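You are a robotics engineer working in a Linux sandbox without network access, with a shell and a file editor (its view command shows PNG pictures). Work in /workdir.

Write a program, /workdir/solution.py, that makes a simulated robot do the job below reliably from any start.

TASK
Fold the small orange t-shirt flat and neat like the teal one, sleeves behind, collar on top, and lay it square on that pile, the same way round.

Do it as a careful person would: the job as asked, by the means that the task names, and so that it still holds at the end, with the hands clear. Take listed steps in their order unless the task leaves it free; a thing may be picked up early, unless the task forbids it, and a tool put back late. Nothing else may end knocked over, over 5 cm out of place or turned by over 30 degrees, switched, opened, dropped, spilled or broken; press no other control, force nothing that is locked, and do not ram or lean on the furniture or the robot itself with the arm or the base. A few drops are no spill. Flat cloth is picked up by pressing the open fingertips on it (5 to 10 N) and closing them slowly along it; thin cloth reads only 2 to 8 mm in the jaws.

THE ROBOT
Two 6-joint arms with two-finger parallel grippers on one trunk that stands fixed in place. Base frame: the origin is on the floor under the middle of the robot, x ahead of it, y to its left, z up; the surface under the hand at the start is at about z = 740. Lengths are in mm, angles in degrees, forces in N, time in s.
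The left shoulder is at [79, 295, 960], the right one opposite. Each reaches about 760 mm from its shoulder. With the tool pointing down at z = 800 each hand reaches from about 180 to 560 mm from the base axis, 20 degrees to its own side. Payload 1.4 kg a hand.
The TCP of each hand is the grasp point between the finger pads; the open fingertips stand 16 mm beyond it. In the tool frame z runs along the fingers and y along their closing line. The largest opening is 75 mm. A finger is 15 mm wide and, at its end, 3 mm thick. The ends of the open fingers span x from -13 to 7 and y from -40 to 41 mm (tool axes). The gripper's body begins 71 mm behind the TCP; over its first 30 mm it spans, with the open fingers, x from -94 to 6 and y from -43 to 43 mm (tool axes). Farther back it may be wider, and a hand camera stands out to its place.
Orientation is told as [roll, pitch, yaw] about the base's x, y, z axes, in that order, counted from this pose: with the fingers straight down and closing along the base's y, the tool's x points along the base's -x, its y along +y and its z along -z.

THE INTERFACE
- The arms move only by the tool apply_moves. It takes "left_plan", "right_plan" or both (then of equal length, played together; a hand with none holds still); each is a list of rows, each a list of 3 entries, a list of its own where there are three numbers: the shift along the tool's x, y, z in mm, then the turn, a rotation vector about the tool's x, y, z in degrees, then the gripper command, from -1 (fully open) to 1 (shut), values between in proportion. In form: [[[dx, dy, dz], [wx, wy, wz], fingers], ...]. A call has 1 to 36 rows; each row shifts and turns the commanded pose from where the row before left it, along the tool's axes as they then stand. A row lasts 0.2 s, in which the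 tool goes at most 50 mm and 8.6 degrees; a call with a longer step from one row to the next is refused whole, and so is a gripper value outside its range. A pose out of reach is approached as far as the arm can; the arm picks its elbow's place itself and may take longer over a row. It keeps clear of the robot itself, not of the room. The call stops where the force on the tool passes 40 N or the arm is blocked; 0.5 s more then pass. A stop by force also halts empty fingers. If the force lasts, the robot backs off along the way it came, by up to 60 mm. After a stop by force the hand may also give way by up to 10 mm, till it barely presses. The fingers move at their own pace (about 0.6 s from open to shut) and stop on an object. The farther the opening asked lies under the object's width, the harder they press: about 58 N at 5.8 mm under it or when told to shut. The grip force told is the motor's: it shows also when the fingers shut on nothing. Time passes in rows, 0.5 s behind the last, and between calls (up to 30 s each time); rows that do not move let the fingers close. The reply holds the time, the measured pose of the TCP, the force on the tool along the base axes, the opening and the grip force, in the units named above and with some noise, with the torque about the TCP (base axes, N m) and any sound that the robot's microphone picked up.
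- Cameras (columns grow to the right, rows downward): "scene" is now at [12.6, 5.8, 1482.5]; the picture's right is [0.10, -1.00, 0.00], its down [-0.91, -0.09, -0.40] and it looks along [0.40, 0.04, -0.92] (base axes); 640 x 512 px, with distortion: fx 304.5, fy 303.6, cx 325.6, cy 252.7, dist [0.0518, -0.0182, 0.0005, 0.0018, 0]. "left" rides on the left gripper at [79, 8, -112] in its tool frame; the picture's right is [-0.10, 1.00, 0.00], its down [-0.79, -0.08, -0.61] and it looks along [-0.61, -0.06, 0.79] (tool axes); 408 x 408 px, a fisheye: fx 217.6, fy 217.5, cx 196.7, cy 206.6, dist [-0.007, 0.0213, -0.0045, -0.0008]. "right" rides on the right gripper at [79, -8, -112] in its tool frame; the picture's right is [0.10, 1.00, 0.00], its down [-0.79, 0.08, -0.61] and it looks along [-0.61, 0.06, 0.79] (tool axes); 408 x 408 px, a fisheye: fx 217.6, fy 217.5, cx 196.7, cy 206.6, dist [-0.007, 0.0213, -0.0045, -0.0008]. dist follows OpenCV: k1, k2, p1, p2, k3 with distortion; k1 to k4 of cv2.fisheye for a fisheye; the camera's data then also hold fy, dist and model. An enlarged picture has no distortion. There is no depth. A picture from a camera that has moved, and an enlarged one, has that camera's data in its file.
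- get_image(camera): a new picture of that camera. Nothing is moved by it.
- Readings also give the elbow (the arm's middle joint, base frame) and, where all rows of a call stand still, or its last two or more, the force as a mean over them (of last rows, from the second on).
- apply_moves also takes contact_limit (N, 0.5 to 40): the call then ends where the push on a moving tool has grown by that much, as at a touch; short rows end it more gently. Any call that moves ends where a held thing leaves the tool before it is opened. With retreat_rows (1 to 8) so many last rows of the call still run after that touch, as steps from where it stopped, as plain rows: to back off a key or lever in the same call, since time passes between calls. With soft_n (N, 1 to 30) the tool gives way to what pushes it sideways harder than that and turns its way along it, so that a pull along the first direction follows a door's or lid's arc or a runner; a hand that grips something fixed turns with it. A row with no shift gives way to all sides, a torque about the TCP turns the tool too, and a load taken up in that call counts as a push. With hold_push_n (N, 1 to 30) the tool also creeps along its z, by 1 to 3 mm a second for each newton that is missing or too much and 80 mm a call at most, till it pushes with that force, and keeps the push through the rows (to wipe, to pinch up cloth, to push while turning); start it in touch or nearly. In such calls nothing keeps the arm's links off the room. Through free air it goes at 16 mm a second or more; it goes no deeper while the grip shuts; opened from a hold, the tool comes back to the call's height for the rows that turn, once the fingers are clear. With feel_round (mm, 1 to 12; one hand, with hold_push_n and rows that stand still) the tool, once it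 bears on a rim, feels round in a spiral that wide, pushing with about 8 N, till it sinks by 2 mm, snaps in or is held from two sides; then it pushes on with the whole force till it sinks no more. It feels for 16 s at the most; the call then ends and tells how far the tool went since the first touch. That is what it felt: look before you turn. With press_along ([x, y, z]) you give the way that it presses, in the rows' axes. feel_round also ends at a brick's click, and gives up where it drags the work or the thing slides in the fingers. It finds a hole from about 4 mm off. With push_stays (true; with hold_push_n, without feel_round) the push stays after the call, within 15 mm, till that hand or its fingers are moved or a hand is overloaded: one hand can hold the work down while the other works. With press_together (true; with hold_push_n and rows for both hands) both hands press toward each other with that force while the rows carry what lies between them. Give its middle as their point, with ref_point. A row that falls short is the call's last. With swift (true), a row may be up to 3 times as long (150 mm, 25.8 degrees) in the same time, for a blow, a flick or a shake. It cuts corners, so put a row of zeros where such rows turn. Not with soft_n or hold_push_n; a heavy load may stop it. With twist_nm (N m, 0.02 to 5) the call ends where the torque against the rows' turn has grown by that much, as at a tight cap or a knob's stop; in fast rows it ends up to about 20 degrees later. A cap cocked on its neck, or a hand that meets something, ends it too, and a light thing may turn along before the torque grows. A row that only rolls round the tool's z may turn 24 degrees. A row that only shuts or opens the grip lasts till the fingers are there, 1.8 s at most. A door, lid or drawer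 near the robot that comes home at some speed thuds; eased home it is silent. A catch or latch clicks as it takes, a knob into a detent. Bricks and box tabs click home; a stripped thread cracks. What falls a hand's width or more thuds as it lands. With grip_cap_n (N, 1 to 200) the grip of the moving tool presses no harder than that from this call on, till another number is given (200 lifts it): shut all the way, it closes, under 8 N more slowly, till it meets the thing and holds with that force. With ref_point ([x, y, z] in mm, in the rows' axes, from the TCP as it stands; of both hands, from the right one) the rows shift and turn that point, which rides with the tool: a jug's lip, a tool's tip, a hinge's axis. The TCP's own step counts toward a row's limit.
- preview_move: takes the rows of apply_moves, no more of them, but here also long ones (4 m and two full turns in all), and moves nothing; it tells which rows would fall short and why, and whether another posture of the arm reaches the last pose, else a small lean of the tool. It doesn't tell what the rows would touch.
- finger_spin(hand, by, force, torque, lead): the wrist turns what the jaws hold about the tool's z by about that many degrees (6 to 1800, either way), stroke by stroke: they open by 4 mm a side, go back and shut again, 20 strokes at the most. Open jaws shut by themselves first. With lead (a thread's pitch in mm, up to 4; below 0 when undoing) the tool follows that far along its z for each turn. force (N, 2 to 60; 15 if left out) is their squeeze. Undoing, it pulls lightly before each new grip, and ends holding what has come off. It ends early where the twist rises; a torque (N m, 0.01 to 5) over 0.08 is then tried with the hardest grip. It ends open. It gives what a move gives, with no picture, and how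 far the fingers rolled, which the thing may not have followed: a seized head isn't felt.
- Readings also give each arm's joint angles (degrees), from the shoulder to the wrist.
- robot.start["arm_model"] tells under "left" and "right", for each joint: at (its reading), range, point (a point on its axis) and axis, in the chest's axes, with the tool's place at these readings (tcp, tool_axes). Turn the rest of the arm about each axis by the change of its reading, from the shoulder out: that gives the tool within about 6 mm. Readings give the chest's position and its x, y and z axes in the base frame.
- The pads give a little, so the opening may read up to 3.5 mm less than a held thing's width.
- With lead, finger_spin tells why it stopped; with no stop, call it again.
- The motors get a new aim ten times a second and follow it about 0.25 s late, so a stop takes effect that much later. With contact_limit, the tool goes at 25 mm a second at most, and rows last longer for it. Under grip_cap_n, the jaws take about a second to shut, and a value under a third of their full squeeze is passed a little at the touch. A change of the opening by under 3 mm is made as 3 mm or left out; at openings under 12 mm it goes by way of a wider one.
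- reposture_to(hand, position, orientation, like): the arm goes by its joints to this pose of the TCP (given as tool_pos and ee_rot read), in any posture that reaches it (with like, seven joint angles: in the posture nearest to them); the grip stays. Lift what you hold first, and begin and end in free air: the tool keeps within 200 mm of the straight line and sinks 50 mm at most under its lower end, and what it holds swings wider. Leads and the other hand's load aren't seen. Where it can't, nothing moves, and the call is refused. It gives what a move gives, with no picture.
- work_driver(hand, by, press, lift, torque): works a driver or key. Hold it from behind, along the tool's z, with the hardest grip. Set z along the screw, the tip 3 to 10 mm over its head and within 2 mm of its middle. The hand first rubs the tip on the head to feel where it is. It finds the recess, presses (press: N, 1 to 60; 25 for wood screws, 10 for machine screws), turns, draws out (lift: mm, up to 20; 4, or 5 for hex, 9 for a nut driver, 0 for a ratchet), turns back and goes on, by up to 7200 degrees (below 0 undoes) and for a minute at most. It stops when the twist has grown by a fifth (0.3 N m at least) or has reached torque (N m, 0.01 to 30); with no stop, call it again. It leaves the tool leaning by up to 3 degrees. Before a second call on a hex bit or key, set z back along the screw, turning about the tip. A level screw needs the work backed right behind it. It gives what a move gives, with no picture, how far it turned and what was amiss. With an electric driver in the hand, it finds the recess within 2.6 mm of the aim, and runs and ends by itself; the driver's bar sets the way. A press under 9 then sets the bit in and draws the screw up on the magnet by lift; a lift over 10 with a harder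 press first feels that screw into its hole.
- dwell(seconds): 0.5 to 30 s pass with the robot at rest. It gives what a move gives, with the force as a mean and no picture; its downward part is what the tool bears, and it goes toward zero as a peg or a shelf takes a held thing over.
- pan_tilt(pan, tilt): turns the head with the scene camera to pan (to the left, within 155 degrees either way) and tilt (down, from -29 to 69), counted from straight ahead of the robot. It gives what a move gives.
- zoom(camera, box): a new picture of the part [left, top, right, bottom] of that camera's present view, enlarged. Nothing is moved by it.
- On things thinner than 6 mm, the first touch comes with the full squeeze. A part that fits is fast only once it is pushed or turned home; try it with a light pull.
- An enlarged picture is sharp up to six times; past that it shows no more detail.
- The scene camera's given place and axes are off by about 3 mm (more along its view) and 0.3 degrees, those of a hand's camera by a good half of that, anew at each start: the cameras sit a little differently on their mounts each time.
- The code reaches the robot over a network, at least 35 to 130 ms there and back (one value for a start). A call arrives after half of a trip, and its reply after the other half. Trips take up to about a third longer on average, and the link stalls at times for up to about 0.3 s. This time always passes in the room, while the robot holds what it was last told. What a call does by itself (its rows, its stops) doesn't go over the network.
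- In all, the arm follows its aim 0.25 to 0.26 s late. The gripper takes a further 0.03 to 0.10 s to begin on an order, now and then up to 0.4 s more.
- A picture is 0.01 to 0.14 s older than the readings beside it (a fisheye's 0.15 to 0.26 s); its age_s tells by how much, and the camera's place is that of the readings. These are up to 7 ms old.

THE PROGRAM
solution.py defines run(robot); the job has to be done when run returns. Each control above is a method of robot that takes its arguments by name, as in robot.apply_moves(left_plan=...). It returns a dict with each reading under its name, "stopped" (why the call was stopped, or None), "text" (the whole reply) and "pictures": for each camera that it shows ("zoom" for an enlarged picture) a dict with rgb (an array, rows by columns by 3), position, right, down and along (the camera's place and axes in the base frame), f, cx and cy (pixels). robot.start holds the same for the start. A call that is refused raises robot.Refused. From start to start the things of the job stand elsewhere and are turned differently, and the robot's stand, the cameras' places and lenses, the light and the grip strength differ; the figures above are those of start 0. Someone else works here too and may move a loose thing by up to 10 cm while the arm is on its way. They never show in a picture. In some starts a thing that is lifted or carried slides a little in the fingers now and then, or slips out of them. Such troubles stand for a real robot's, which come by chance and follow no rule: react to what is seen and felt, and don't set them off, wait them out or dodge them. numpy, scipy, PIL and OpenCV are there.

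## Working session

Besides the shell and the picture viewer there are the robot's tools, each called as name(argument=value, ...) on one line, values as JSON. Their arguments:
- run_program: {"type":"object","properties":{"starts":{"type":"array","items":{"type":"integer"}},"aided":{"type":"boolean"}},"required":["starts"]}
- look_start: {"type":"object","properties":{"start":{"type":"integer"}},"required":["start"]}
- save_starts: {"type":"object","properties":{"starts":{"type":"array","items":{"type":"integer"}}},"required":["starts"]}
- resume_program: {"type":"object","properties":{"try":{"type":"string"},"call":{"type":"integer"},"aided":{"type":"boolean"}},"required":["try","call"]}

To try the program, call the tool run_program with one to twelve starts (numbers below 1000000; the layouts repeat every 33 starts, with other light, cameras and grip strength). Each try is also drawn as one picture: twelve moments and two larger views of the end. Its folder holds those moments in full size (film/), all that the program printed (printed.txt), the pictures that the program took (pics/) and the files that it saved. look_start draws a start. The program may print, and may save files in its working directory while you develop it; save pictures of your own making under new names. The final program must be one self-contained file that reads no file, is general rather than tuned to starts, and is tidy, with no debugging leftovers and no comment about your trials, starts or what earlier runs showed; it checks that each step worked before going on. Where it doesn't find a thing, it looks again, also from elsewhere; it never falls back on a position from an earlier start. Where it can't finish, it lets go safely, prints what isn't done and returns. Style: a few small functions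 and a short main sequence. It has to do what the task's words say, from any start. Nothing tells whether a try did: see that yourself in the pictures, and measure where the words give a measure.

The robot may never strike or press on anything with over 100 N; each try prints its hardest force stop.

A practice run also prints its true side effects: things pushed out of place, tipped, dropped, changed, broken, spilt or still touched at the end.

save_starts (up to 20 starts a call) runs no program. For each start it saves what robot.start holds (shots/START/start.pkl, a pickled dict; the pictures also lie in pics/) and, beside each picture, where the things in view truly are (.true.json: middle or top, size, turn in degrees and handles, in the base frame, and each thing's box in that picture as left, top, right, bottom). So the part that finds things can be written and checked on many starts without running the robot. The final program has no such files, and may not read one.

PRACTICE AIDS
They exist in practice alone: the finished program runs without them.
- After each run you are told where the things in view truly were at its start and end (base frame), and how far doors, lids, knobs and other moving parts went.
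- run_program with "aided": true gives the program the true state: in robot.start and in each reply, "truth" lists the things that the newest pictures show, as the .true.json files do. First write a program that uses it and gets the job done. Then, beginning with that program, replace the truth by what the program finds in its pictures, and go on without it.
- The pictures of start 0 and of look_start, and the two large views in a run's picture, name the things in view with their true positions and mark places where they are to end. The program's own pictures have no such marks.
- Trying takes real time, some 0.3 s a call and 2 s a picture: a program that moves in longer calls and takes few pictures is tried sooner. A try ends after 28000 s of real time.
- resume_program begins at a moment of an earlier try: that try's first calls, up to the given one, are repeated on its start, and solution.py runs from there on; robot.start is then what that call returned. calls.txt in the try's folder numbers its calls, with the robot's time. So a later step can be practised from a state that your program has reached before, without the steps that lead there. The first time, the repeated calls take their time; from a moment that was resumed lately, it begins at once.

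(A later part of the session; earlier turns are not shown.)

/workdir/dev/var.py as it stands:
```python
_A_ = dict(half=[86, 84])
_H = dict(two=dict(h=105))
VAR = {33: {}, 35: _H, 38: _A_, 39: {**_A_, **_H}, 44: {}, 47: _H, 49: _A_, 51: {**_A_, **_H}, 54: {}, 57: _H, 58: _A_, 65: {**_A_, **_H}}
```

```bash
cd /workdir; wc -l dev/core.py dev/steps.py dev/dbg.py dev/var.py; cat dev/core.py
```

```text
  343 dev/core.py
  307 dev/steps.py
   50 dev/dbg.py
    3 dev/var.py
  703 total
from functools import partial

import cv2
import numpy as np
from scipy.spatial import cKDTree
from scipy.spatial.transform import Rotation

HANDS = ("left", "right")
SHOULDER = {"left": np.array([60.0, 300.0, 960.0]), "right": np.array([60.0, -300.0, 960.0])}
TABLE = 740.0
UP = np.array([0.0, 0.0, 1.0])
DOWN = np.diag([-1.0, 1.0, -1.0])
TIP = 16.0
OPENING = 33.0

# Half of the shirt's outline: (distance from the hem, distance from the middle line).
PATTERN = [(0, 166), (263, 166), (247, 204), (337, 259), (400, 165), (440, 67), (450, 54), (439, 30), (435, 0)]
LENGTH = 450.0


class Trouble(Exception):
    """A step did not work and cannot be mended."""


# ---------------------------------------------------------------- geometry

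def unit(deg):
    return np.array([np.cos(np.radians(deg)), np.sin(np.radians(deg)), 0.0])


def heading(vec):
    return np.degrees(np.arctan2(vec[1], vec[0]))


def wrap(deg):
    return (deg + 180) % 360 - 180


def turn(axis, deg):
    return Rotation.from_rotvec(np.asarray(axis, float) * np.radians(deg)).as_matrix()


def tool(yaw, pitch=0.0, roll=0.0):
    """Tool axes; pitch points the fingers along the heading yaw, roll to the left of it."""
    return turn(UP, yaw) @ turn([1, 0, 0], roll) @ turn([0, 1, 0], -pitch) @ DOWN


class Frame:
    """Axes on the table: s runs toward a garment's collar, v to the left of that."""

    def __init__(self, origin, angle):
        self.origin, self.angle = np.array([origin[0], origin[1], TABLE]), angle
        self.s, self.v = unit(angle), unit(angle + 90)

    def at(self, s, v, z=0.0):
        return self.origin + np.multiply(s, self.s) + v * self.v + z * UP

    def local(self, points):
        d = np.asarray(points)[..., :2] - self.origin[:2]
        return np.stack([d @ self.s[:2], d @ self.v[:2]], -1)


def joints(hand, tip, axes):
    """Stretch (mm) of the arm and its joint angles for a fingertip pose."""
    x, z = axes[:, 0], axes[:, 2]
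    wrist = tip - 182.4 * z - 43.7 * x - SHOULDER[hand]
    out, side = unit(heading(wrist)), unit(heading(wrist) + 90)
    pitch = np.arctan2(z @ out, -z[2])
    r, h = wrist @ out - 20 - 74 * np.sin(pitch), wrist[2] + 74 * np.cos(pitch)
    bend = np.arccos(np.clip((r * r + h * h - 264.0 ** 2 - 252.3 ** 2) / (2 * 264.0 * 252.3), -1, 1))
    upper = np.arctan2(r, h) - np.arctan2(252.3 * np.sin(bend), 264.0 + 252.3 * np.cos(bend))
    elbow = bend + np.radians(13.8)
    rest = -out * np.cos(pitch) - UP * np.sin(pitch)
    spin = np.arctan2(np.cross(x, rest) @ z, rest @ x)
    return np.hypot(r, h), np.degrees([upper, elbow, np.pi - pitch - upper - elbow, np.arcsin(z @ side), spin])


def margin(hand, tip, axes):
    """How far a pose lies inside the arm's limits; negative when it is out of reach."""
    stretch, q = joints(hand, tip, axes)
    return min((510 - stretch) / 2, *(np.array([118, 172, 88, 88, 118]) - np.abs(q)))


def lean(hand, tip, axes, about=None):
    """The axes, leaned outward (about a given line, if any) and twisted as little as is needed to reach the point."""
    side = unit(heading(tip - SHOULDER[hand]) - 90)
    about = side if about is None else about * np.sign(about @ side)
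    options = []
    for angle in range(0, 71, 2):
        leaned = turn(about, angle) @ axes
        spin = joints(hand, tip, leaned)[1][-1]
        options.append(leaned @ turn(UP, spin - np.clip(spin, -112, 112)))
        if margin(hand, tip, options[-1]) >= 4:
            break
    return max(options, key=lambda o: margin(hand, tip, o))


# ---------------------------------------------------------------- seeing

def project(pic, points):
    d = np.asarray(points, float) - pic["position"]
    depth = np.maximum(d @ pic["along"], 1.0)
    x, y = d @ pic["right"] / depth, d @ pic["down"] / depth
    k = pic.get("dist")
    if pic.get("model") == "fisheye":
        r = np.hypot(x, y) + 1e-9
        t = np.arctan(r)
        scale = t * (1 + k[0] * t ** 2 + k[1] * t ** 4 + k[2] * t ** 6 + k[3] * t ** 8) / r
        x, y = x * scale, y * scale
    elif k is not None:
        r2 = np.minimum(x * x + y * y, 3.0)
        scale = 1 + k[0] * r2 + k[1] * r2 ** 2 + k[4] * r2 ** 3
        x, y = (x * scale + 2 * k[2] * x * y + k[3] * (r2 + 2 * x * x),
                y * scale + k[2] * (r2 + 2 * y * y) + 2 * k[3] * x * y)
    return np.stack([pic["f"] * x + pic["cx"], pic.get("fy", pic["f"]) * y + pic["cy"]], -1)


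def top_view(pic, centre, half, height, step=1.0):
    """The picture as seen from above on a level plane; rows run along x, columns along y."""
    offsets = np.arange(-half, half + step / 2, step)
    x, y = np.meshgrid(centre[0] + offsets, centre[1] + offsets, indexing="ij")
    uv = project(pic, np.dstack([x, y, np.full_like(x, TABLE + height)])).astype(np.float32)
    rgb = cv2.GaussianBlur(pic["rgb"].astype(np.float32), (0, 0), 0.7)
    pale = rgb.min(2)
    white = rgb[pale >= np.percentile(pale, 90)].mean(0)
    return cv2.remap(rgb * (200 / white), uv[..., 0], uv[..., 1], cv2.INTER_LINEAR)


def colour_mask(rgb, colour):
    r, g, b = np.moveaxis(rgb, -1, 0)
    if colour == "orange":
        return ((r - g) > 0.15 * (r + g) + 2) & ((r - b) > 0.25 * (r + b))
    return ((g - r) > 0.2 * (r + g) + 2) & (b > 0.7 * g)


def outline(pic, colour, centre, half, height, step=1.0):
    """Outline (base x, y) of the largest patch of that colour, or None."""
    mask = colour_mask(top_view(pic, centre, half, height, step), colour).astype(np.uint8)
    mask = cv2.morphologyEx(mask, cv2.MORPH_OPEN, np.ones((3, 3), np.uint8))
    mask = cv2.morphologyEx(mask, cv2.MORPH_CLOSE, np.ones((5, 5), np.uint8))
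    found = max(cv2.findContours(mask, cv2.RETR_EXTERNAL, cv2.CHAIN_APPROX_NONE)[0], key=cv2.contourArea, default=None)
    if found is None or cv2.contourArea(found) * step ** 2 < 3000:
        return None
    return found[:, 0, ::-1] * step - half + np.asarray(centre[:2], float)


def pattern(v_low=-300.0, v_high=300.0, s_low=0.0):
    """Points along the outline that the shirt has when it is folded at these lines."""
    half = np.array([(0, 0)] + PATTERN, float)
    corners = np.vstack([half, half[-2::-1] * [1, -1]])
    mask = np.zeros((480, 600), np.uint8)
    cv2.fillPoly(mask, [np.int32(corners[:, ::-1] + [300, 10])], 1)
    mask[:, :int(300 + v_low)] = mask[:, int(301 + v_high):] = mask[:int(10 + s_low)] = 0
    return cv2.findContours(mask, cv2.RETR_EXTERNAL, cv2.CHAIN_APPROX_NONE)[0][0][:, 0, ::-1] - [10.0, 300.0]


def fit(model, points, angles):
    """The frame that lays the model outline best on the points, and the mean gap left."""
    tree, points, results = cKDTree(model), points[::3], []
    for angle in angles:
        frame = Frame(points.mean(0) - turn(UP, angle)[:2, :2] @ model.mean(0), angle)
        for _ in range(40):
            gap, nearest = tree.query(frame.local(points))
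            weight = 1 / (1 + (gap / 8) ** 2)
            a, b = (p - np.average(p, 0, weight) for p in (model[nearest], points))
            angle = np.degrees(np.arctan2(weight @ (a[:, 0] * b[:, 1] - a[:, 1] * b[:, 0]), weight @ (a * b).sum(1)))
            frame = Frame(np.average(points - model[nearest] @ turn(UP, angle)[:2, :2].T, 0, weight), angle)
        results.append((frame, gap.mean()))
    return min(results, key=lambda r: r[1])


def edge(local, axis, sign, low, high):
    """Offset and slope of the outline's outermost side along that axis, between low and high on the other."""
    other = local[:, 1 - axis]
    spots = [x for x in np.arange(low, high + 1, 6.0) if np.any(np.abs(other - x) < 3)]
    if len(spots) < 4:
        raise Trouble("an edge of the cloth is not where it should be")
    reach = [sign * np.max(sign * local[np.abs(other - x) < 3, axis]) for x in spots]
    return np.poly1d(np.polyfit(spots, reach, 1))


# ---------------------------------------------------------------- moving

class Arms:
    """Moves the fingertips through absolute poses and keeps track of what was commanded."""

    PARK = {"left": (np.array([270.0, 440.0, 980.0]), tool(25)), "right": (np.array([130.0, -600.0, 980.0]), tool(-70))}

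    def __init__(self, robot):
        self.robot, self.reply = robot, robot.start
        self.aim = {h: self.pose(h) for h in HANDS}
        self.opening = {h: self.width(h) if self.width(h) > 30 or self.reply[h + "_gripper_force"] < 5 else 0.0 for h in HANDS}
        self.scene, self.drifts, self.seen = None, [], {}

    def pose(self, hand):
        axes = Rotation.from_euler("xyz", self.reply[hand + "_ee_rot"], degrees=True).as_matrix() @ DOWN
        return np.array(self.reply[hand + "_tool_pos"]) + TIP * axes[:, 2], axes

    def width(self, hand):
        return self.reply[hand + "_grip_width"]

    def rows(self, hand, count, tip, axes, opening=None):
        start, now = self.aim[hand]
        spin = Rotation.from_matrix(now.T @ axes).as_rotvec() / count
        self.opening[hand] = self.opening[hand] if opening is None else opening
        grip, rows = float(np.clip(1 - self.opening[hand] / 37.5, -1, 1)), []
        for _ in range(count):
            then = now @ Rotation.from_rotvec(spin).as_matrix()
            shift = (tip - start) / count - TIP * (then[:, 2] - now[:, 2])
            rows.append([(now.T @ shift).tolist(), np.degrees(spin).tolist(), grip])
            now = then
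        self.aim[hand] = (np.array(tip, float), axes)
        return rows

    def move(self, paths, step=45.0, **options):
        """paths: for each hand a list of (fingertip, axes[, opening]). False if the move was stopped."""
        plans = {h: [] for h in paths}
        for goals in zip(*paths.values()):
            count = 1
            for hand, (tip, axes, *_) in zip(paths, goals):
                swing = np.degrees(Rotation.from_matrix(self.aim[hand][1].T @ axes).magnitude())
                count = max(count, int(np.ceil(max(np.linalg.norm(tip - self.aim[hand][0]) / step, swing / 8.4))))
            for hand, goal in zip(paths, goals):
                plans[hand] += self.rows(hand, count, *goal)
        for i in range(0, max(map(len, plans.values())), 36):
            self.reply = self.robot.apply_moves(**{h + "_plan": p[i:i + 36] for h, p in plans.items()}, **options)
            if self.reply["stopped"] or "out of reach" in self.reply["text"]:
                self.aim.update({h: self.pose(h) for h in paths})
                return False
        return True

    def shift(self, shifts, step=45.0, **options):
        return self.move({h: [(self.aim[h][0] + d, self.aim[h][1])] for h, d in shifts.items()}, step, **options)

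    def draw(self, shifts, step, about=None):
        """Like shift, but the hands lean as far as the way asks for."""
        ends = {h: self.aim[h][0] + d for h, d in shifts.items()}
        return self.move({h: [(p, lean(h, p, self.aim[h][1], about))] for h, p in ends.items()}, step)

    def grip(self, hands, opening):
        """Opens or shuts the jaws and waits for them."""
        self.move({h: [(*self.aim[h], opening)] * (1 if opening else 2) for h in hands}, grip_cap_n=30)

    def holding(self):
        return min(self.width(h) for h in HANDS) > 1.3

    def press(self, hands, firm):
        """Lowers the fingertips onto the work till the soft joints have given way by a set amount."""
        self.shift({h: UP * (TABLE - 2 - self.aim[h][0][2]) for h in hands}, step=12)
        for _ in range(2):
            give = {h: firm * (6 + np.linalg.norm((self.aim[h][0] - SHOULDER[h])[:2]) / 40) for h in hands}
            more = {h: give[h] - (self.pose(h)[0][2] - self.aim[h][0][2]) for h in hands}
            if max(more.values()) < 2:
                break
            self.shift({h: -UP * max(more[h], 0) for h in hands}, step=12)

    def leave(self, hands=HANDS, height=100.0):
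        """Takes the hands straight up and out of the camera's view."""
        self.draw({h: UP * max(TABLE + height - self.aim[h][0][2], 1.0) for h in hands}, 30)
        self.swing({h: self.PARK[h] for h in hands})
        self.aim.update({h: self.pose(h) for h in hands if np.linalg.norm(self.pose(h)[0] - self.aim[h][0]) > 15})

    def swing(self, goals, opening=None):
        """Takes the hands through free air to the poses, each on a curve round its own shoulder."""
        paths = {}
        for hand, (tip, axes) in goals.items():
            (a, start), base = self.aim[hand], SHOULDER[hand]
            polar = np.array([[np.linalg.norm((p - base)[:2]), heading(p - base), p[2] - base[2]] for p in (a, tip)])
            spin = Rotation.from_matrix((turn(UP, -polar[0, 1]) @ start).T @ turn(UP, -polar[1, 1]) @ axes).as_rotvec()
            paths[hand] = []
            for t in (0.25, 0.5, 0.75, 1.0):
                r, bearing, z = polar[0] + t * (polar[1] - polar[0])
                p = base + r * unit(bearing) + z * UP
                o = turn(UP, bearing - polar[0, 1]) @ start @ Rotation.from_rotvec(t * spin).as_matrix()
                paths[hand].append((p, lean(hand, p, o), opening[hand] if isinstance(opening, dict) else opening))
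        return self.move(paths)

    def approach(self, poses, opening, height):
        """Brings the fingertips from above to that height over the poses; False if the work was moved meanwhile."""
        self.swing({h: (p + 100 * UP, axes) for h, (p, axes) in poses.items()}, opening)
        if self.disturbed():
            return False
        self.move({h: [(p + height * UP, lean(h, p + height * UP, axes, axes[:, 1]))] for h, (p, axes) in poses.items()})
        return True

    def disturbed(self):
        """Whether a garment that was looked at since the last approach now shows well outside that outline."""
        pic, half, step, strays = self.picture("scene"), 400, 4.0, 0
        while self.seen:
            colour, (points, height) = self.seen.popitem()
            mask = colour_mask(top_view(pic, points.mean(0), half, height, step), colour).astype(np.uint8)
            known = [np.int32(np.round((points - points.mean(0) + half) / step))[:, ::-1].copy()]
            cv2.polylines(cv2.fillPoly(mask, known, 0), known, True, 0, 3)
            strays += cv2.morphologyEx(mask, cv2.MORPH_OPEN, np.ones((3, 3), np.uint8)).sum()
        if strays: DBG("strays %d" % strays)
        return strays > 40

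    def drift(self):
        """How far the hands found the cloth from where the scene camera puts it."""
        return np.mean(self.drifts, 0) if self.drifts else np.zeros(2)

    def picture(self, camera):
        return self.robot.get_image(camera=camera)["pictures"][camera]

    def close_up(self, centre, half, height=0.0):
        self.scene = self.scene or self.picture("scene")
        uv = project(self.scene, [[centre[0] + i, centre[1] + j, TABLE + height] for i in (-half, half) for j in (-half, half)])
        box = np.clip([uv.min(0), uv.max(0)], 0, np.array(self.scene["rgb"].shape[1::-1]) - 1)
        return self.robot.zoom(camera="scene", box=[int(x) for x in box.ravel()])["pictures"]["zoom"]


def find(arms, colour, height):
    """Outline of the garment of that colour: a look at the whole table, then a close one."""
    for pan in (None, 20, -35, -5):
        if pan is not None:
            arms.robot.pan_tilt(pan=pan, tilt=62)
        arms.scene = arms.picture("scene")
        rough = outline(arms.scene, colour, (500, -100), 750, height, step=4.0)
        if rough is not None:
            centre, half = (rough.max(0) + rough.min(0)) / 2, np.ceil(np.ptp(rough, axis=0).max() / 2 + 30)
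            fine = outline(arms.close_up(centre, half, height), colour, centre, half, height)
            if fine is not None:
                arms.seen[colour] = (fine, height)
                return fine + arms.drift()
    raise Trouble(f"the {colour} shirt is not in view")


def hand_offset(arms, hand, points, spot):
    """How far the hand, standing on the cloth, is from the spot, judged by the outline in its own picture."""
    half, reach = 45, 35
    tip = arms.pose(hand)[0]
    view = top_view(arms.picture(hand), tip, half, tip[2] - TABLE)
    cloth, level = colour_mask(view, "orange"), view.mean(2)
    bare = ~cloth & (level > 75)
    seen = cloth.astype(np.float32) - bare
    expected = -np.ones((2 * (half + reach) + 1,) * 2, np.float32)
    cv2.fillPoly(expected, [np.int32(np.round(points - spot[:2] + half + reach))[:, ::-1]], 1)
    score = cv2.matchTemplate(expected, seen, cv2.TM_CCORR) / max(np.abs(seen).sum(), 1)
    offsets = reach - np.indices(score.shape)
    best = np.unravel_index(np.argmax(score - 2e-5 * (offsets ** 2).sum(0)), score.shape)
    if score[best] < 0.8 or min(cloth.mean(), bare.mean()) < 0.04:
        return None
    return np.append(offsets[:, best[0], best[1]], 0.0)
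```

```bash
cd /workdir; cat dev/steps.py; cat dev/dbg.py; cat dev/var.py; cat dev/mk.sh
```

```text
# ---------------------------------------------------------------- folding

def half_width(s):
    """Half the width of the folded strip; it tapers, since the collar end spreads when it is turned over."""
    return np.interp(s, [0, LENGTH], CFG["half"])


def slide(arms, frame, goal, spots, points, spread, low):
    """Presses both hands on the shirt and slides it from one frame to the other, keeping its outline beyond low."""
    swing, middle = wrap(goal.angle - frame.angle), np.mean(spots, 0)
    start, end = frame.at(*middle), goal.at(*middle)
    shares = np.linspace(0, 1, int(max(abs(swing) / 7, np.linalg.norm(end - start) / 25, 2)) + 2)
    centres = [start + t * (end - start) for t in shares]
    for t, centre in zip(shares[1:], centres[1:]):
        centre[:2] = np.maximum(centre[:2], low - ((points - start[:2]) @ turn(UP, swing * t)[:2, :2].T).min(0))
    paths = {}
    for hand, spot in zip(HANDS, spots):
        arm = frame.at(*spot) - start
        tips = [c + turn(UP, swing * t) @ (arm + spread * min(4 * t, 1) * unit(heading(arm))) for c, t in zip(centres, shares)]
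        yaw = heading(tips[len(tips) // 2] - SHOULDER[hand]) - swing / 2
        paths[hand] = [(p, lean(hand, p, tool(yaw + swing * t))) for p, t in zip(tips, shares)]
    if arms.approach({h: p[0] for h, p in paths.items()}, 0, 35):
        arms.press(HANDS, CFG["firm"])
        DBG("slide")
        arms.move({h: [(np.append(p[:2], arms.aim[h][0][2]), axes) for p, axes in path[1:]] for h, path in paths.items()})
        lag = {h: (arms.aim[h][0] - arms.pose(h)[0]) * [1, 1, 0] for h in HANDS}
        arms.shift(lag, step=20)
        DBG("slid")
        arms.shift({h: 30 * UP - lag[h] for h in HANDS}, step=20)
    arms.leave()


def survey(arms, model, angles):
    """The frame and outline of the orange shirt, if it has the shape of the model, else None."""
    points = find(arms, "orange", 3 if np.ptp(model[:, 1]) > 250 else 7)
    frame, gap = fit(model, points, angles)
    REPORT(frame, points, gap)
    return (frame, points) if gap < 9 else None


def bring(arms, model, goal, spots, spread, low):
    """Slides the shirt till it lies at the goal, with the hands at these spots of it; gives its frame and outline."""
    for attempt in range(4):
        seen = survey(arms, model, range(0, 360, 30))
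        if seen is None:
            raise Trouble("the shirt does not lie as it should for the next fold")
        frame, points = seen
        swing = wrap(goal.angle - frame.angle)
        if attempt == 3 or (abs(swing) < 7 and np.linalg.norm(frame.at(225, 0) - goal.at(225, 0)) < 30):
            return seen
        across = 140 * unit(90 - swing / 2 - frame.angle)[:2]
        slide(arms, frame, goal, spots or [(245, 0) + across, (245, 0) - across], points, spread, low)


def pinch(arms, poses, height, firm, points=None):
    """Pinches up the cloth at the poses, guided by the hand cameras if its outline is given.

    Gives each hand's aiming offset, or None if a hand holds nothing."""
    if not arms.approach(poses, OPENING, height):
        return None
    aims = {h: 2 * p - arms.pose(h)[0] for h, (p, _) in poses.items()}
    hands, drift = HANDS, arms.drift()
    for last in (False, False, True):
        arms.move({h: [(np.append(aims[h][:2], TABLE + height), arms.aim[h][1])] for h in hands})
        arms.press(hands, firm)
        offsets = {h: (arms.pose(h)[0] - p) * [1, 1, 0] for h, (p, _) in poses.items()}
        misses = {h: -offsets[h] if points is None else hand_offset(arms, h, points, poses[h][0]) for h in hands}
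        DBG("pressed %s" % {h: m if m is None else m[:2].round().tolist() for h, m in misses.items()})
        hands = [h for h, m in misses.items() if m is not None and np.linalg.norm(m) > 3.5 and not last]
        if points is not None:
            arms.drifts += [drift + (offsets[h] + m)[:2] for h, m in misses.items() if m is not None and h not in hands]
        if not hands:
            break
        aims.update({h: arms.aim[h][0] + misses[h] for h in hands})
        arms.shift({h: UP * (TABLE + height - arms.aim[h][0][2]) for h in hands})
    if points is None: DBG("blind", cams=HANDS)
    arms.grip(HANDS, 0)
    arms.shift({h: UP * (TABLE + 18 - arms.aim[h][0][2]) for h in HANDS})
    DBG("lifted %s" % arms.drift().round(1))
    if not arms.holding():
        arms.grip(HANDS, OPENING)
        return None
    return offsets


def arc(start, end, rise, count, roundness=2.0):
    """Points on an arch from start to end: a flattened half circle, or more pointed if less round."""
    turns = np.linspace(0, np.pi, count + 1)[1:]
    heights = rise * (1 - np.abs(np.cos(turns)) ** roundness) ** (1 / roundness) + 8 * (turns < 2)
    return [start + (end - start) * (1 - np.cos(t)) / 2 + z * UP for t, z in zip(turns, heights)]


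def lay_over(arms, paths, wipes, about=None):
    """Takes the pinched cloth along the paths and wipes it off the fingers; after an early slip lays it back."""
    over = arms.move(paths)
    if not over:
        reached = int(np.argmin([np.linalg.norm(p - arms.pose("left")[0]) for p, _ in paths["left"]]))
        over = reached > len(paths["left"]) / 2
        arms.move({h: path[reached:] if over else path[reached::-1] for h, path in paths.items()})
    DBG("over", zoom=None if about is not None else (330, 0), half=170)
    arms.grip(HANDS, 14 if over else OPENING)
    if over:
        arms.draw(wipes, 15, about)
    return over


def fold_side(arms, frame, points, side, attempt):
    """Folds one side over with its sleeve, a hand at the hem and a hand at the cuff."""
    local = frame.local(points)
    seam = side * edge(local, 1, side, 15, 90)(14)
    hem = edge(local, 0, -1, *sorted((side * 110, side * 155)))(side * 150)
    depth = np.max(side * local[:, 1]) - 16
    cuff = local[side * local[:, 1] > depth, 0]
    spots = {"left": ((cuff.min() + cuff.max()) / 2, depth), "right": (hem + 14, seam - 9)}
    poses, paths = {}, {}
    for hand, (s, v) in spots.items():
        line = half_width(s) if side > 0 else 2 * half_width(s) - edge(local, 1, 1, 20, 400)(s)
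        height = 18 if side < 0 and hand == "left" else 14
        start, end = frame.at(s, side * (v - OPENING / 2)), frame.at(s, side * (2 * (line + 7) - v + OPENING), height)
        tips = [start] + arc(start, end, 0.7 * (v - OPENING - line), 12)
        axes = max((tool(frame.angle + a) for a in (0, 180)), key=lambda o: min(margin(hand, p, o) for p in tips))
        poses[hand], *paths[hand] = [(p + 3 * axes[:, 0], axes) for p in tips]
    offsets = pinch(arms, poses, 18, CFG["hard"] + 0.2 * attempt, points)
    if offsets is None:
        return False
    paths = {h: [(p + offsets[h], lean(h, p + offsets[h], axes, frame.s)) for p, axes in paths[h]] for h in HANDS}
    return lay_over(arms, paths, {"left": -side * 60 * frame.v, "right": -side * 25 * frame.v}, frame.s)


def fold_collar(arms, frame, points, attempt):
    """Takes the strip by its shoulders and folds the collar half over onto the hem half."""
    V = CFG["collar"]
    local, slant = frame.local(points), V["slant"]
    line = (edge(local, 0, -1, -70, 70)(0) + LENGTH - 20) / 2
    poses, paths, wipes = {}, {}, {}
    for hand, side in zip(HANDS, (1, -1)):
        out = unit(side * slant)[:2]
        corner = np.array([V["s"], edge(local, 1, side, 330, 410)(415) - side * V["inset"]]) - 5 * attempt * out
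        inner = corner - out * OPENING
        start = frame.at(*(corner + inner) / 2)
        end = frame.at(2 * line - inner[0] + V["short"], inner[1] + side * V["taut"], V["z"])
        path = []
        for t, p in zip(np.linspace(0, 1, 21), [start] + arc(start, end, V["rise"] * (inner[0] - line), 20, V["round"])):
            yaw = frame.angle - side * (90 - np.interp(t, [0, 0.5, 1], [slant, 0, -20]))
            towards = frame.angle - side * np.interp(t, [0, 0.4], [90 - slant, 90])
            axes = turn(unit(towards - 90), 34) @ tool(yaw)
            axes = lean(hand, p, axes, None if t else axes[:, 1])
            path.append((p + 3 * axes[:, 0], axes))
        poses[hand], *paths[hand] = path
        wipes[hand] = -40 * unit(frame.angle - side * 35)
    return pinch(arms, poses, 21, CFG["hard"]) is not None and lay_over(arms, paths, wipes)


def fold(arms, name, how, *place):
    """Brings the shirt into place and makes a fold; looks and tries again where the cloth was not taken."""
    for attempt in range(4):
        done = how(arms, *bring(arms, *place), attempt=attempt)
        arms.leave()
        if done:
            return
    raise Trouble(f"the {name} is not folded over")


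# ---------------------------------------------------------------- stacking

def rectangle(points):
    """Frame at the middle of a folded shirt, its s pointing away from the robot, and its size."""
    frame = Frame(points.mean(0), (cv2.minAreaRect(points.astype(np.float32))[2] + 45) % 90 - 45)
    left, right = (edge(frame.local(points), 1, side, -65, 75) for side in (1, -1))
    frame = Frame(frame.at(0, (left(0) + right(0)) / 2), frame.angle + np.degrees(np.arctan((left[1] + right[1]) / 2)))
    local = frame.local(points)
    return Frame(frame.at((local[:, 0].max() + local[:, 0].min()) / 2, 0), frame.angle), np.ptp(local, axis=0)


def push(arms, pile, size, goal):
    """Pushes the pile toward the goal with both open fingers at the foot of a long side, or else of an end."""
    V = CFG["push"]
    most = abs(goal.origin[1] - pile.origin[1]) / 8
    swing = np.clip(goal.angle - pile.angle, -most, most)
    along, aside = Frame(pile.origin, pile.angle + swing / 2).local(goal.origin)
    if along < -22 - abs(aside) / 15 or abs(aside) < min(abs(along), 25):
        facing, swing, ahead, across = 0 if along > 0 else 180, 0.0, abs(along), 0.0
    else:
        facing, ahead = 90 * np.sign(aside), abs(aside)
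        across = -np.sign(aside) * np.clip(1.2 * along, -0.6 * ahead, 0.6 * ahead)
    depth, width = size[::-1] / 2 if facing % 180 else size / 2
    spot = np.clip(-(across * depth + V["c"] ** 2 * np.radians(swing)) / ahead, 50 - width, width - 50)
    midway, path = Frame(pile.origin, pile.angle + facing + swing / 2), []
    for t, gap, z in [(0, 55, -3)] + [(t, 8, 5) for t in np.linspace(0, 1, 7)] + [(1, 40, 15)]:
        frame = Frame(midway.at(t * ahead, t * across), pile.angle + facing + t * swing)
        tip = frame.at(-depth - gap, spot, z)
        tip[2] += np.linalg.norm((tip - SHOULDER["right"])[:2]) / 70
        axes = tool(pile.angle + t * swing - facing % 180, V["tilt"] if facing == -90 else -V["tilt"])
        path.append((tip, lean("right", tip, axes, axes[:, 1])))
    print("push", facing, round(ahead), round(across), round(spot), round(swing), "z", path[0][1][:, 2].round(2), path[1][1][:, 2].round(2), path[-1][1][:, 2].round(2))
    if arms.approach({"right": path[0]}, 75, 0):
        DBG("beside", cams=["right"])
        arms.move({"right": path[1:-1]}, step=15, contact_limit=18)
        DBG("pushed", cams=["right"])
        arms.draw({"right": path[-1][0] - path[-2][0]}, 15)
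    arms.leave(["right"], 150)


def move_pile(arms, colour, height, goal, near):
    """Pushes the pile till its top shirt, of that colour, lies near the goal; gives that shirt's frame and size."""
    for _ in range(7):
        frame, size = rectangle(find(arms, colour, height))
        print(colour, frame.origin.round(), round(frame.angle, 1), size.round(), "goal", goal.origin[:2].round(), round(goal.angle))
        if np.linalg.norm(frame.origin - goal.origin) < near:
            return frame, size
        push(arms, frame, size, goal)
    raise Trouble("the pile could not be pushed into place")


def corner_pose(hand, tip, angle, inward):
    """Pose of a hand on a corner of the packet's fold: closing across the fold, leaning away from the other hand."""
    side = 1 if hand == "left" else -1
    options = [(abs(a) + b + c, turn(unit(angle - 90), b) @ tool(angle - side * (90 - c), inward + a))
               for a in range(-12, 13, 3) for b in range(0, 31, 5) for c in (0, 10, 20)]
    axes = min(options, key=lambda o: o[0] + 20 * max(0, 4 - margin(hand, tip, o[1])))[1]
    return tip + 3 * axes[:, 0], axes


def carry(arms, points, pile, length, attempt):
    """Takes the packet by the corners of its fold and draws it up onto the pile, its collar end trailing."""
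    V = CFG["two"]
    box, size = rectangle(points)
    print("packet", box.origin.round(), round(box.angle, 1), size.round())
    if size[0] > length + 50:
        raise Trouble("the shirt is not folded in half")
    local = box.local(points)
    crease = edge(local, 0, 1, -70, 70)
    left, right = (edge(local, 1, side, 30, 95)(95) - side * V["inset"] for side in (1, -1))
    spots = {h: box.at(crease(v) + V["out"] - 5 * attempt - OPENING / 2, v) for h, v in zip(HANDS, (left, right))}
    start = Frame((spots["left"] + spots["right"]) / 2, heading(spots["left"] - spots["right"]) - 90)
    end, span = Frame(pile.at(length / 2 - V["short"], 0), pile.angle), (left - right) / 2 + V["taut"]

    def through(frame, way, leans):
        paths = {h: [corner_pose(h, frame.at(s, side * span, z), frame.angle, inward) for s, z in way]
                 for h, side, inward in zip(HANDS, (1, -1), leans)}
        return arms.move(paths, step=V["step"])

    poses = {h: corner_pose(h, spots[h], box.angle, inward) for h, inward in zip(HANDS, (38, 25))}
    if pinch(arms, poses, 34, 1.0) is None:
        return False
    H = V["h"]
    ready = min(end.local(start.at(22 - H, 0))[0], -length)
    laid = through(start, [(-15, 55), (-45, 95), (22 - H, H)], (38, 25)) and through(end, [(ready, H)], (48, 18))
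    DBG("across", zoom=end.at(-250, 0), half=200)
    laid = laid and through(end, [(-160, H), (-100, H), (-35, H), (-17, H - 24), (-5, H - 48), (0, V["z"])], (48, 18))
    DBG("down")
    if not laid:
        arms.draw({h: 70 * end.s + UP * (TABLE + 60 - arms.aim[h][0][2]) for h in HANDS}, 20)
    arms.grip(HANDS, 24)
    arms.draw({h: side * 35 * end.v + 12 * end.s + 12 * UP for h, side in zip(HANDS, (1, -1))}, 12)
    return laid


def stack(arms):
    """Pushes the pile into reach of both hands, lays the packet on it and pushes the pile back to where it was."""
    home = rectangle(find(arms, "teal", 36))[0]
    work = Frame((np.clip(home.origin[0], 455, 525), -245), home.angle - np.clip(home.angle + 5, -15, 20))
    top = ("teal", 36)
    try:
        for attempt in range(4):
            pile, size = move_pile(arms, *top, work, 28)
            laid = carry(arms, find(arms, "orange", 14), pile, size[0], attempt)
            arms.leave(height=170)
            if laid:
                top = ("orange", 60)
                box = check(arms, pile, size)
                home = Frame(home.at(*pile.local(box.origin)), home.angle + box.angle - pile.angle)
                return
        raise Trouble("the folded shirt is not on the pile")
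    finally:
        move_pile(arms, *top, home, 28)


def check(arms, pile, size):
    """Measures the laid shirt against the one under it."""
    points = find(arms, "orange", 60)
    local = pile.local(points)
    box, dims = rectangle(points)
    print("LAID", pile.local(box.origin).round(), round(box.angle - pile.angle, 1), dims.round(), local.min(0).round(), local.max(0).round())
    return box


def run(robot):
    arms = Arms(robot)
    SETUP(arms)
    try:
        robot.pan_tilt(pan=-5, tilt=62)
        arms.leave(height=220)
        clear = find(arms, "teal", 36)[:, 1].max() + 30
        y, half, stage = max(-175, clear + 20), half_width(LENGTH / 2), CFG["stage"]
        if stage < 1:
            fold(arms, "first side", partial(fold_side, side=1), pattern(), Frame((495, y), 90), None, 4, (-np.inf, clear))
            fold(arms, "second side", partial(fold_side, side=-1), pattern(v_high=half), Frame((330, y), 90), [(340, 30), (70, 30)], 0, (-np.inf, clear))
        if stage < 2:
            fold(arms, "collar half", fold_collar, pattern(-half, half), Frame((220, 10), -2), [(380, 0), (50, 0)], 2, (215, clear))
        if not CFG["stop"]:
            stack(arms)
    except (Trouble, robot.Refused) as trouble:
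        print("Not done:", trouble)
        arms.grip(HANDS, OPENING)
        arms.leave()

# ---- development hooks
import time, builtins, re
_log = open("log.txt", "w")
def print(*a, **k):
    builtins.print(*a, file=_log, flush=True, **k)
_T0 = time.time()
_A = []
CFG = dict(half=[88, 80], stage=0, stop=0, firm=0.85, hard=1.1,
           push=dict(c=95, z=7, tilt=10),
           collar=dict(slant=50, s=427, inset=-1, short=16, taut=8, z=26, rise=0.75, round=2.0),
           two=dict(out=3, inset=15, taut=3, z=58, h=130, short=14, step=20))
def REPORT(frame, points, gap):
    local = frame.local(points)
    try: e = "v+ %s v- %s" % (edge(local, 1, 1, 20, 240)((20, 240)).round(), edge(local, 1, -1, 20, 240)((20, 240)).round())
    except Trouble: e = ""
    print("frame", frame.origin[:2].round(), round(frame.angle, 1), "gap %.1f" % gap, e, "ext", local.min(0).round(), local.max(0).round())
def SETUP(arms):
    _A.append(arms)
    import os, re
    v = VAR.get("run%d" % int(re.findall(r"(\d+)_start", os.getcwd())[-1]), VAR.get(int(re.findall(r"start(\d+)", os.getcwd())[-1]), {}))
    print(v)
    for k, x in v.items():
        if isinstance(x, dict): CFG[k].update(x)
        else: CFG[k] = x
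def DBG(tag, cams=(), zoom=None, half=280):
    A = _A[0]; r = A.reply
    s = "%s t=%.0f/%.0f" % (tag, r["t"], time.time() - _T0)
    for h in HANDS:
        p, R = A.pose(h)
        if np.linalg.norm(p - A.PARK[h][0]) < 30: continue
        s += " | %s %s e%s F%s w%s" % (h[0], np.round(p).astype(int), np.round(p - A.aim[h][0]).astype(int), np.round(r[h + "_wrist_force"]).astype(int), r[h + "_grip_width"])
    print(s)
    for h in cams: A.picture(h)
    if zoom is not None: A.close_up(zoom, half)
_move = Arms.move
def _checked(self, paths, *a, **k):
    for h, path in paths.items():
        m = [margin(h, g[0], g[1]) for g in path]
        if min(m) < 0:
            g = path[int(np.argmin(m))]
            print("  !! margin", h, np.round(g[0]), np.round(joints(h, *g[:2])[0]), np.round(joints(h, *g[:2])[1]))
    ok = _move(self, paths, *a, **k)
    if not ok: print("  stopped:", str(self.reply["stopped"])[:120], [l[:200] for l in self.reply["text"].split("\n") if "out of reach" in l])
    else:
        for h in paths:
            e = self.pose(h)[0] - self.aim[h][0]
            if np.linalg.norm(e) > 36: print("  !! off", h, np.round(self.aim[h][0]), np.round(e), repr([l for l in self.reply["text"].split("\n") if not re.match(r"(left_|right_|t:|chest|head)", l)])[:260])
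    return ok
Arms.move = _checked
_A_ = dict(half=[86, 84])
_H = dict(two=dict(h=105))
VAR = {33: {}, 35: _H, 38: _A_, 39: {**_A_, **_H}, 44: {}, 47: _H, 49: _A_, 51: {**_A_, **_H}, 54: {}, 57: _H, 58: _A_, 65: {**_A_, **_H}}
cd /workdir; cat dev/core.py dev/steps.py dev/var.py dev/dbg.py $@ > solution.py; python3 -m py_compile solution.py; date
```

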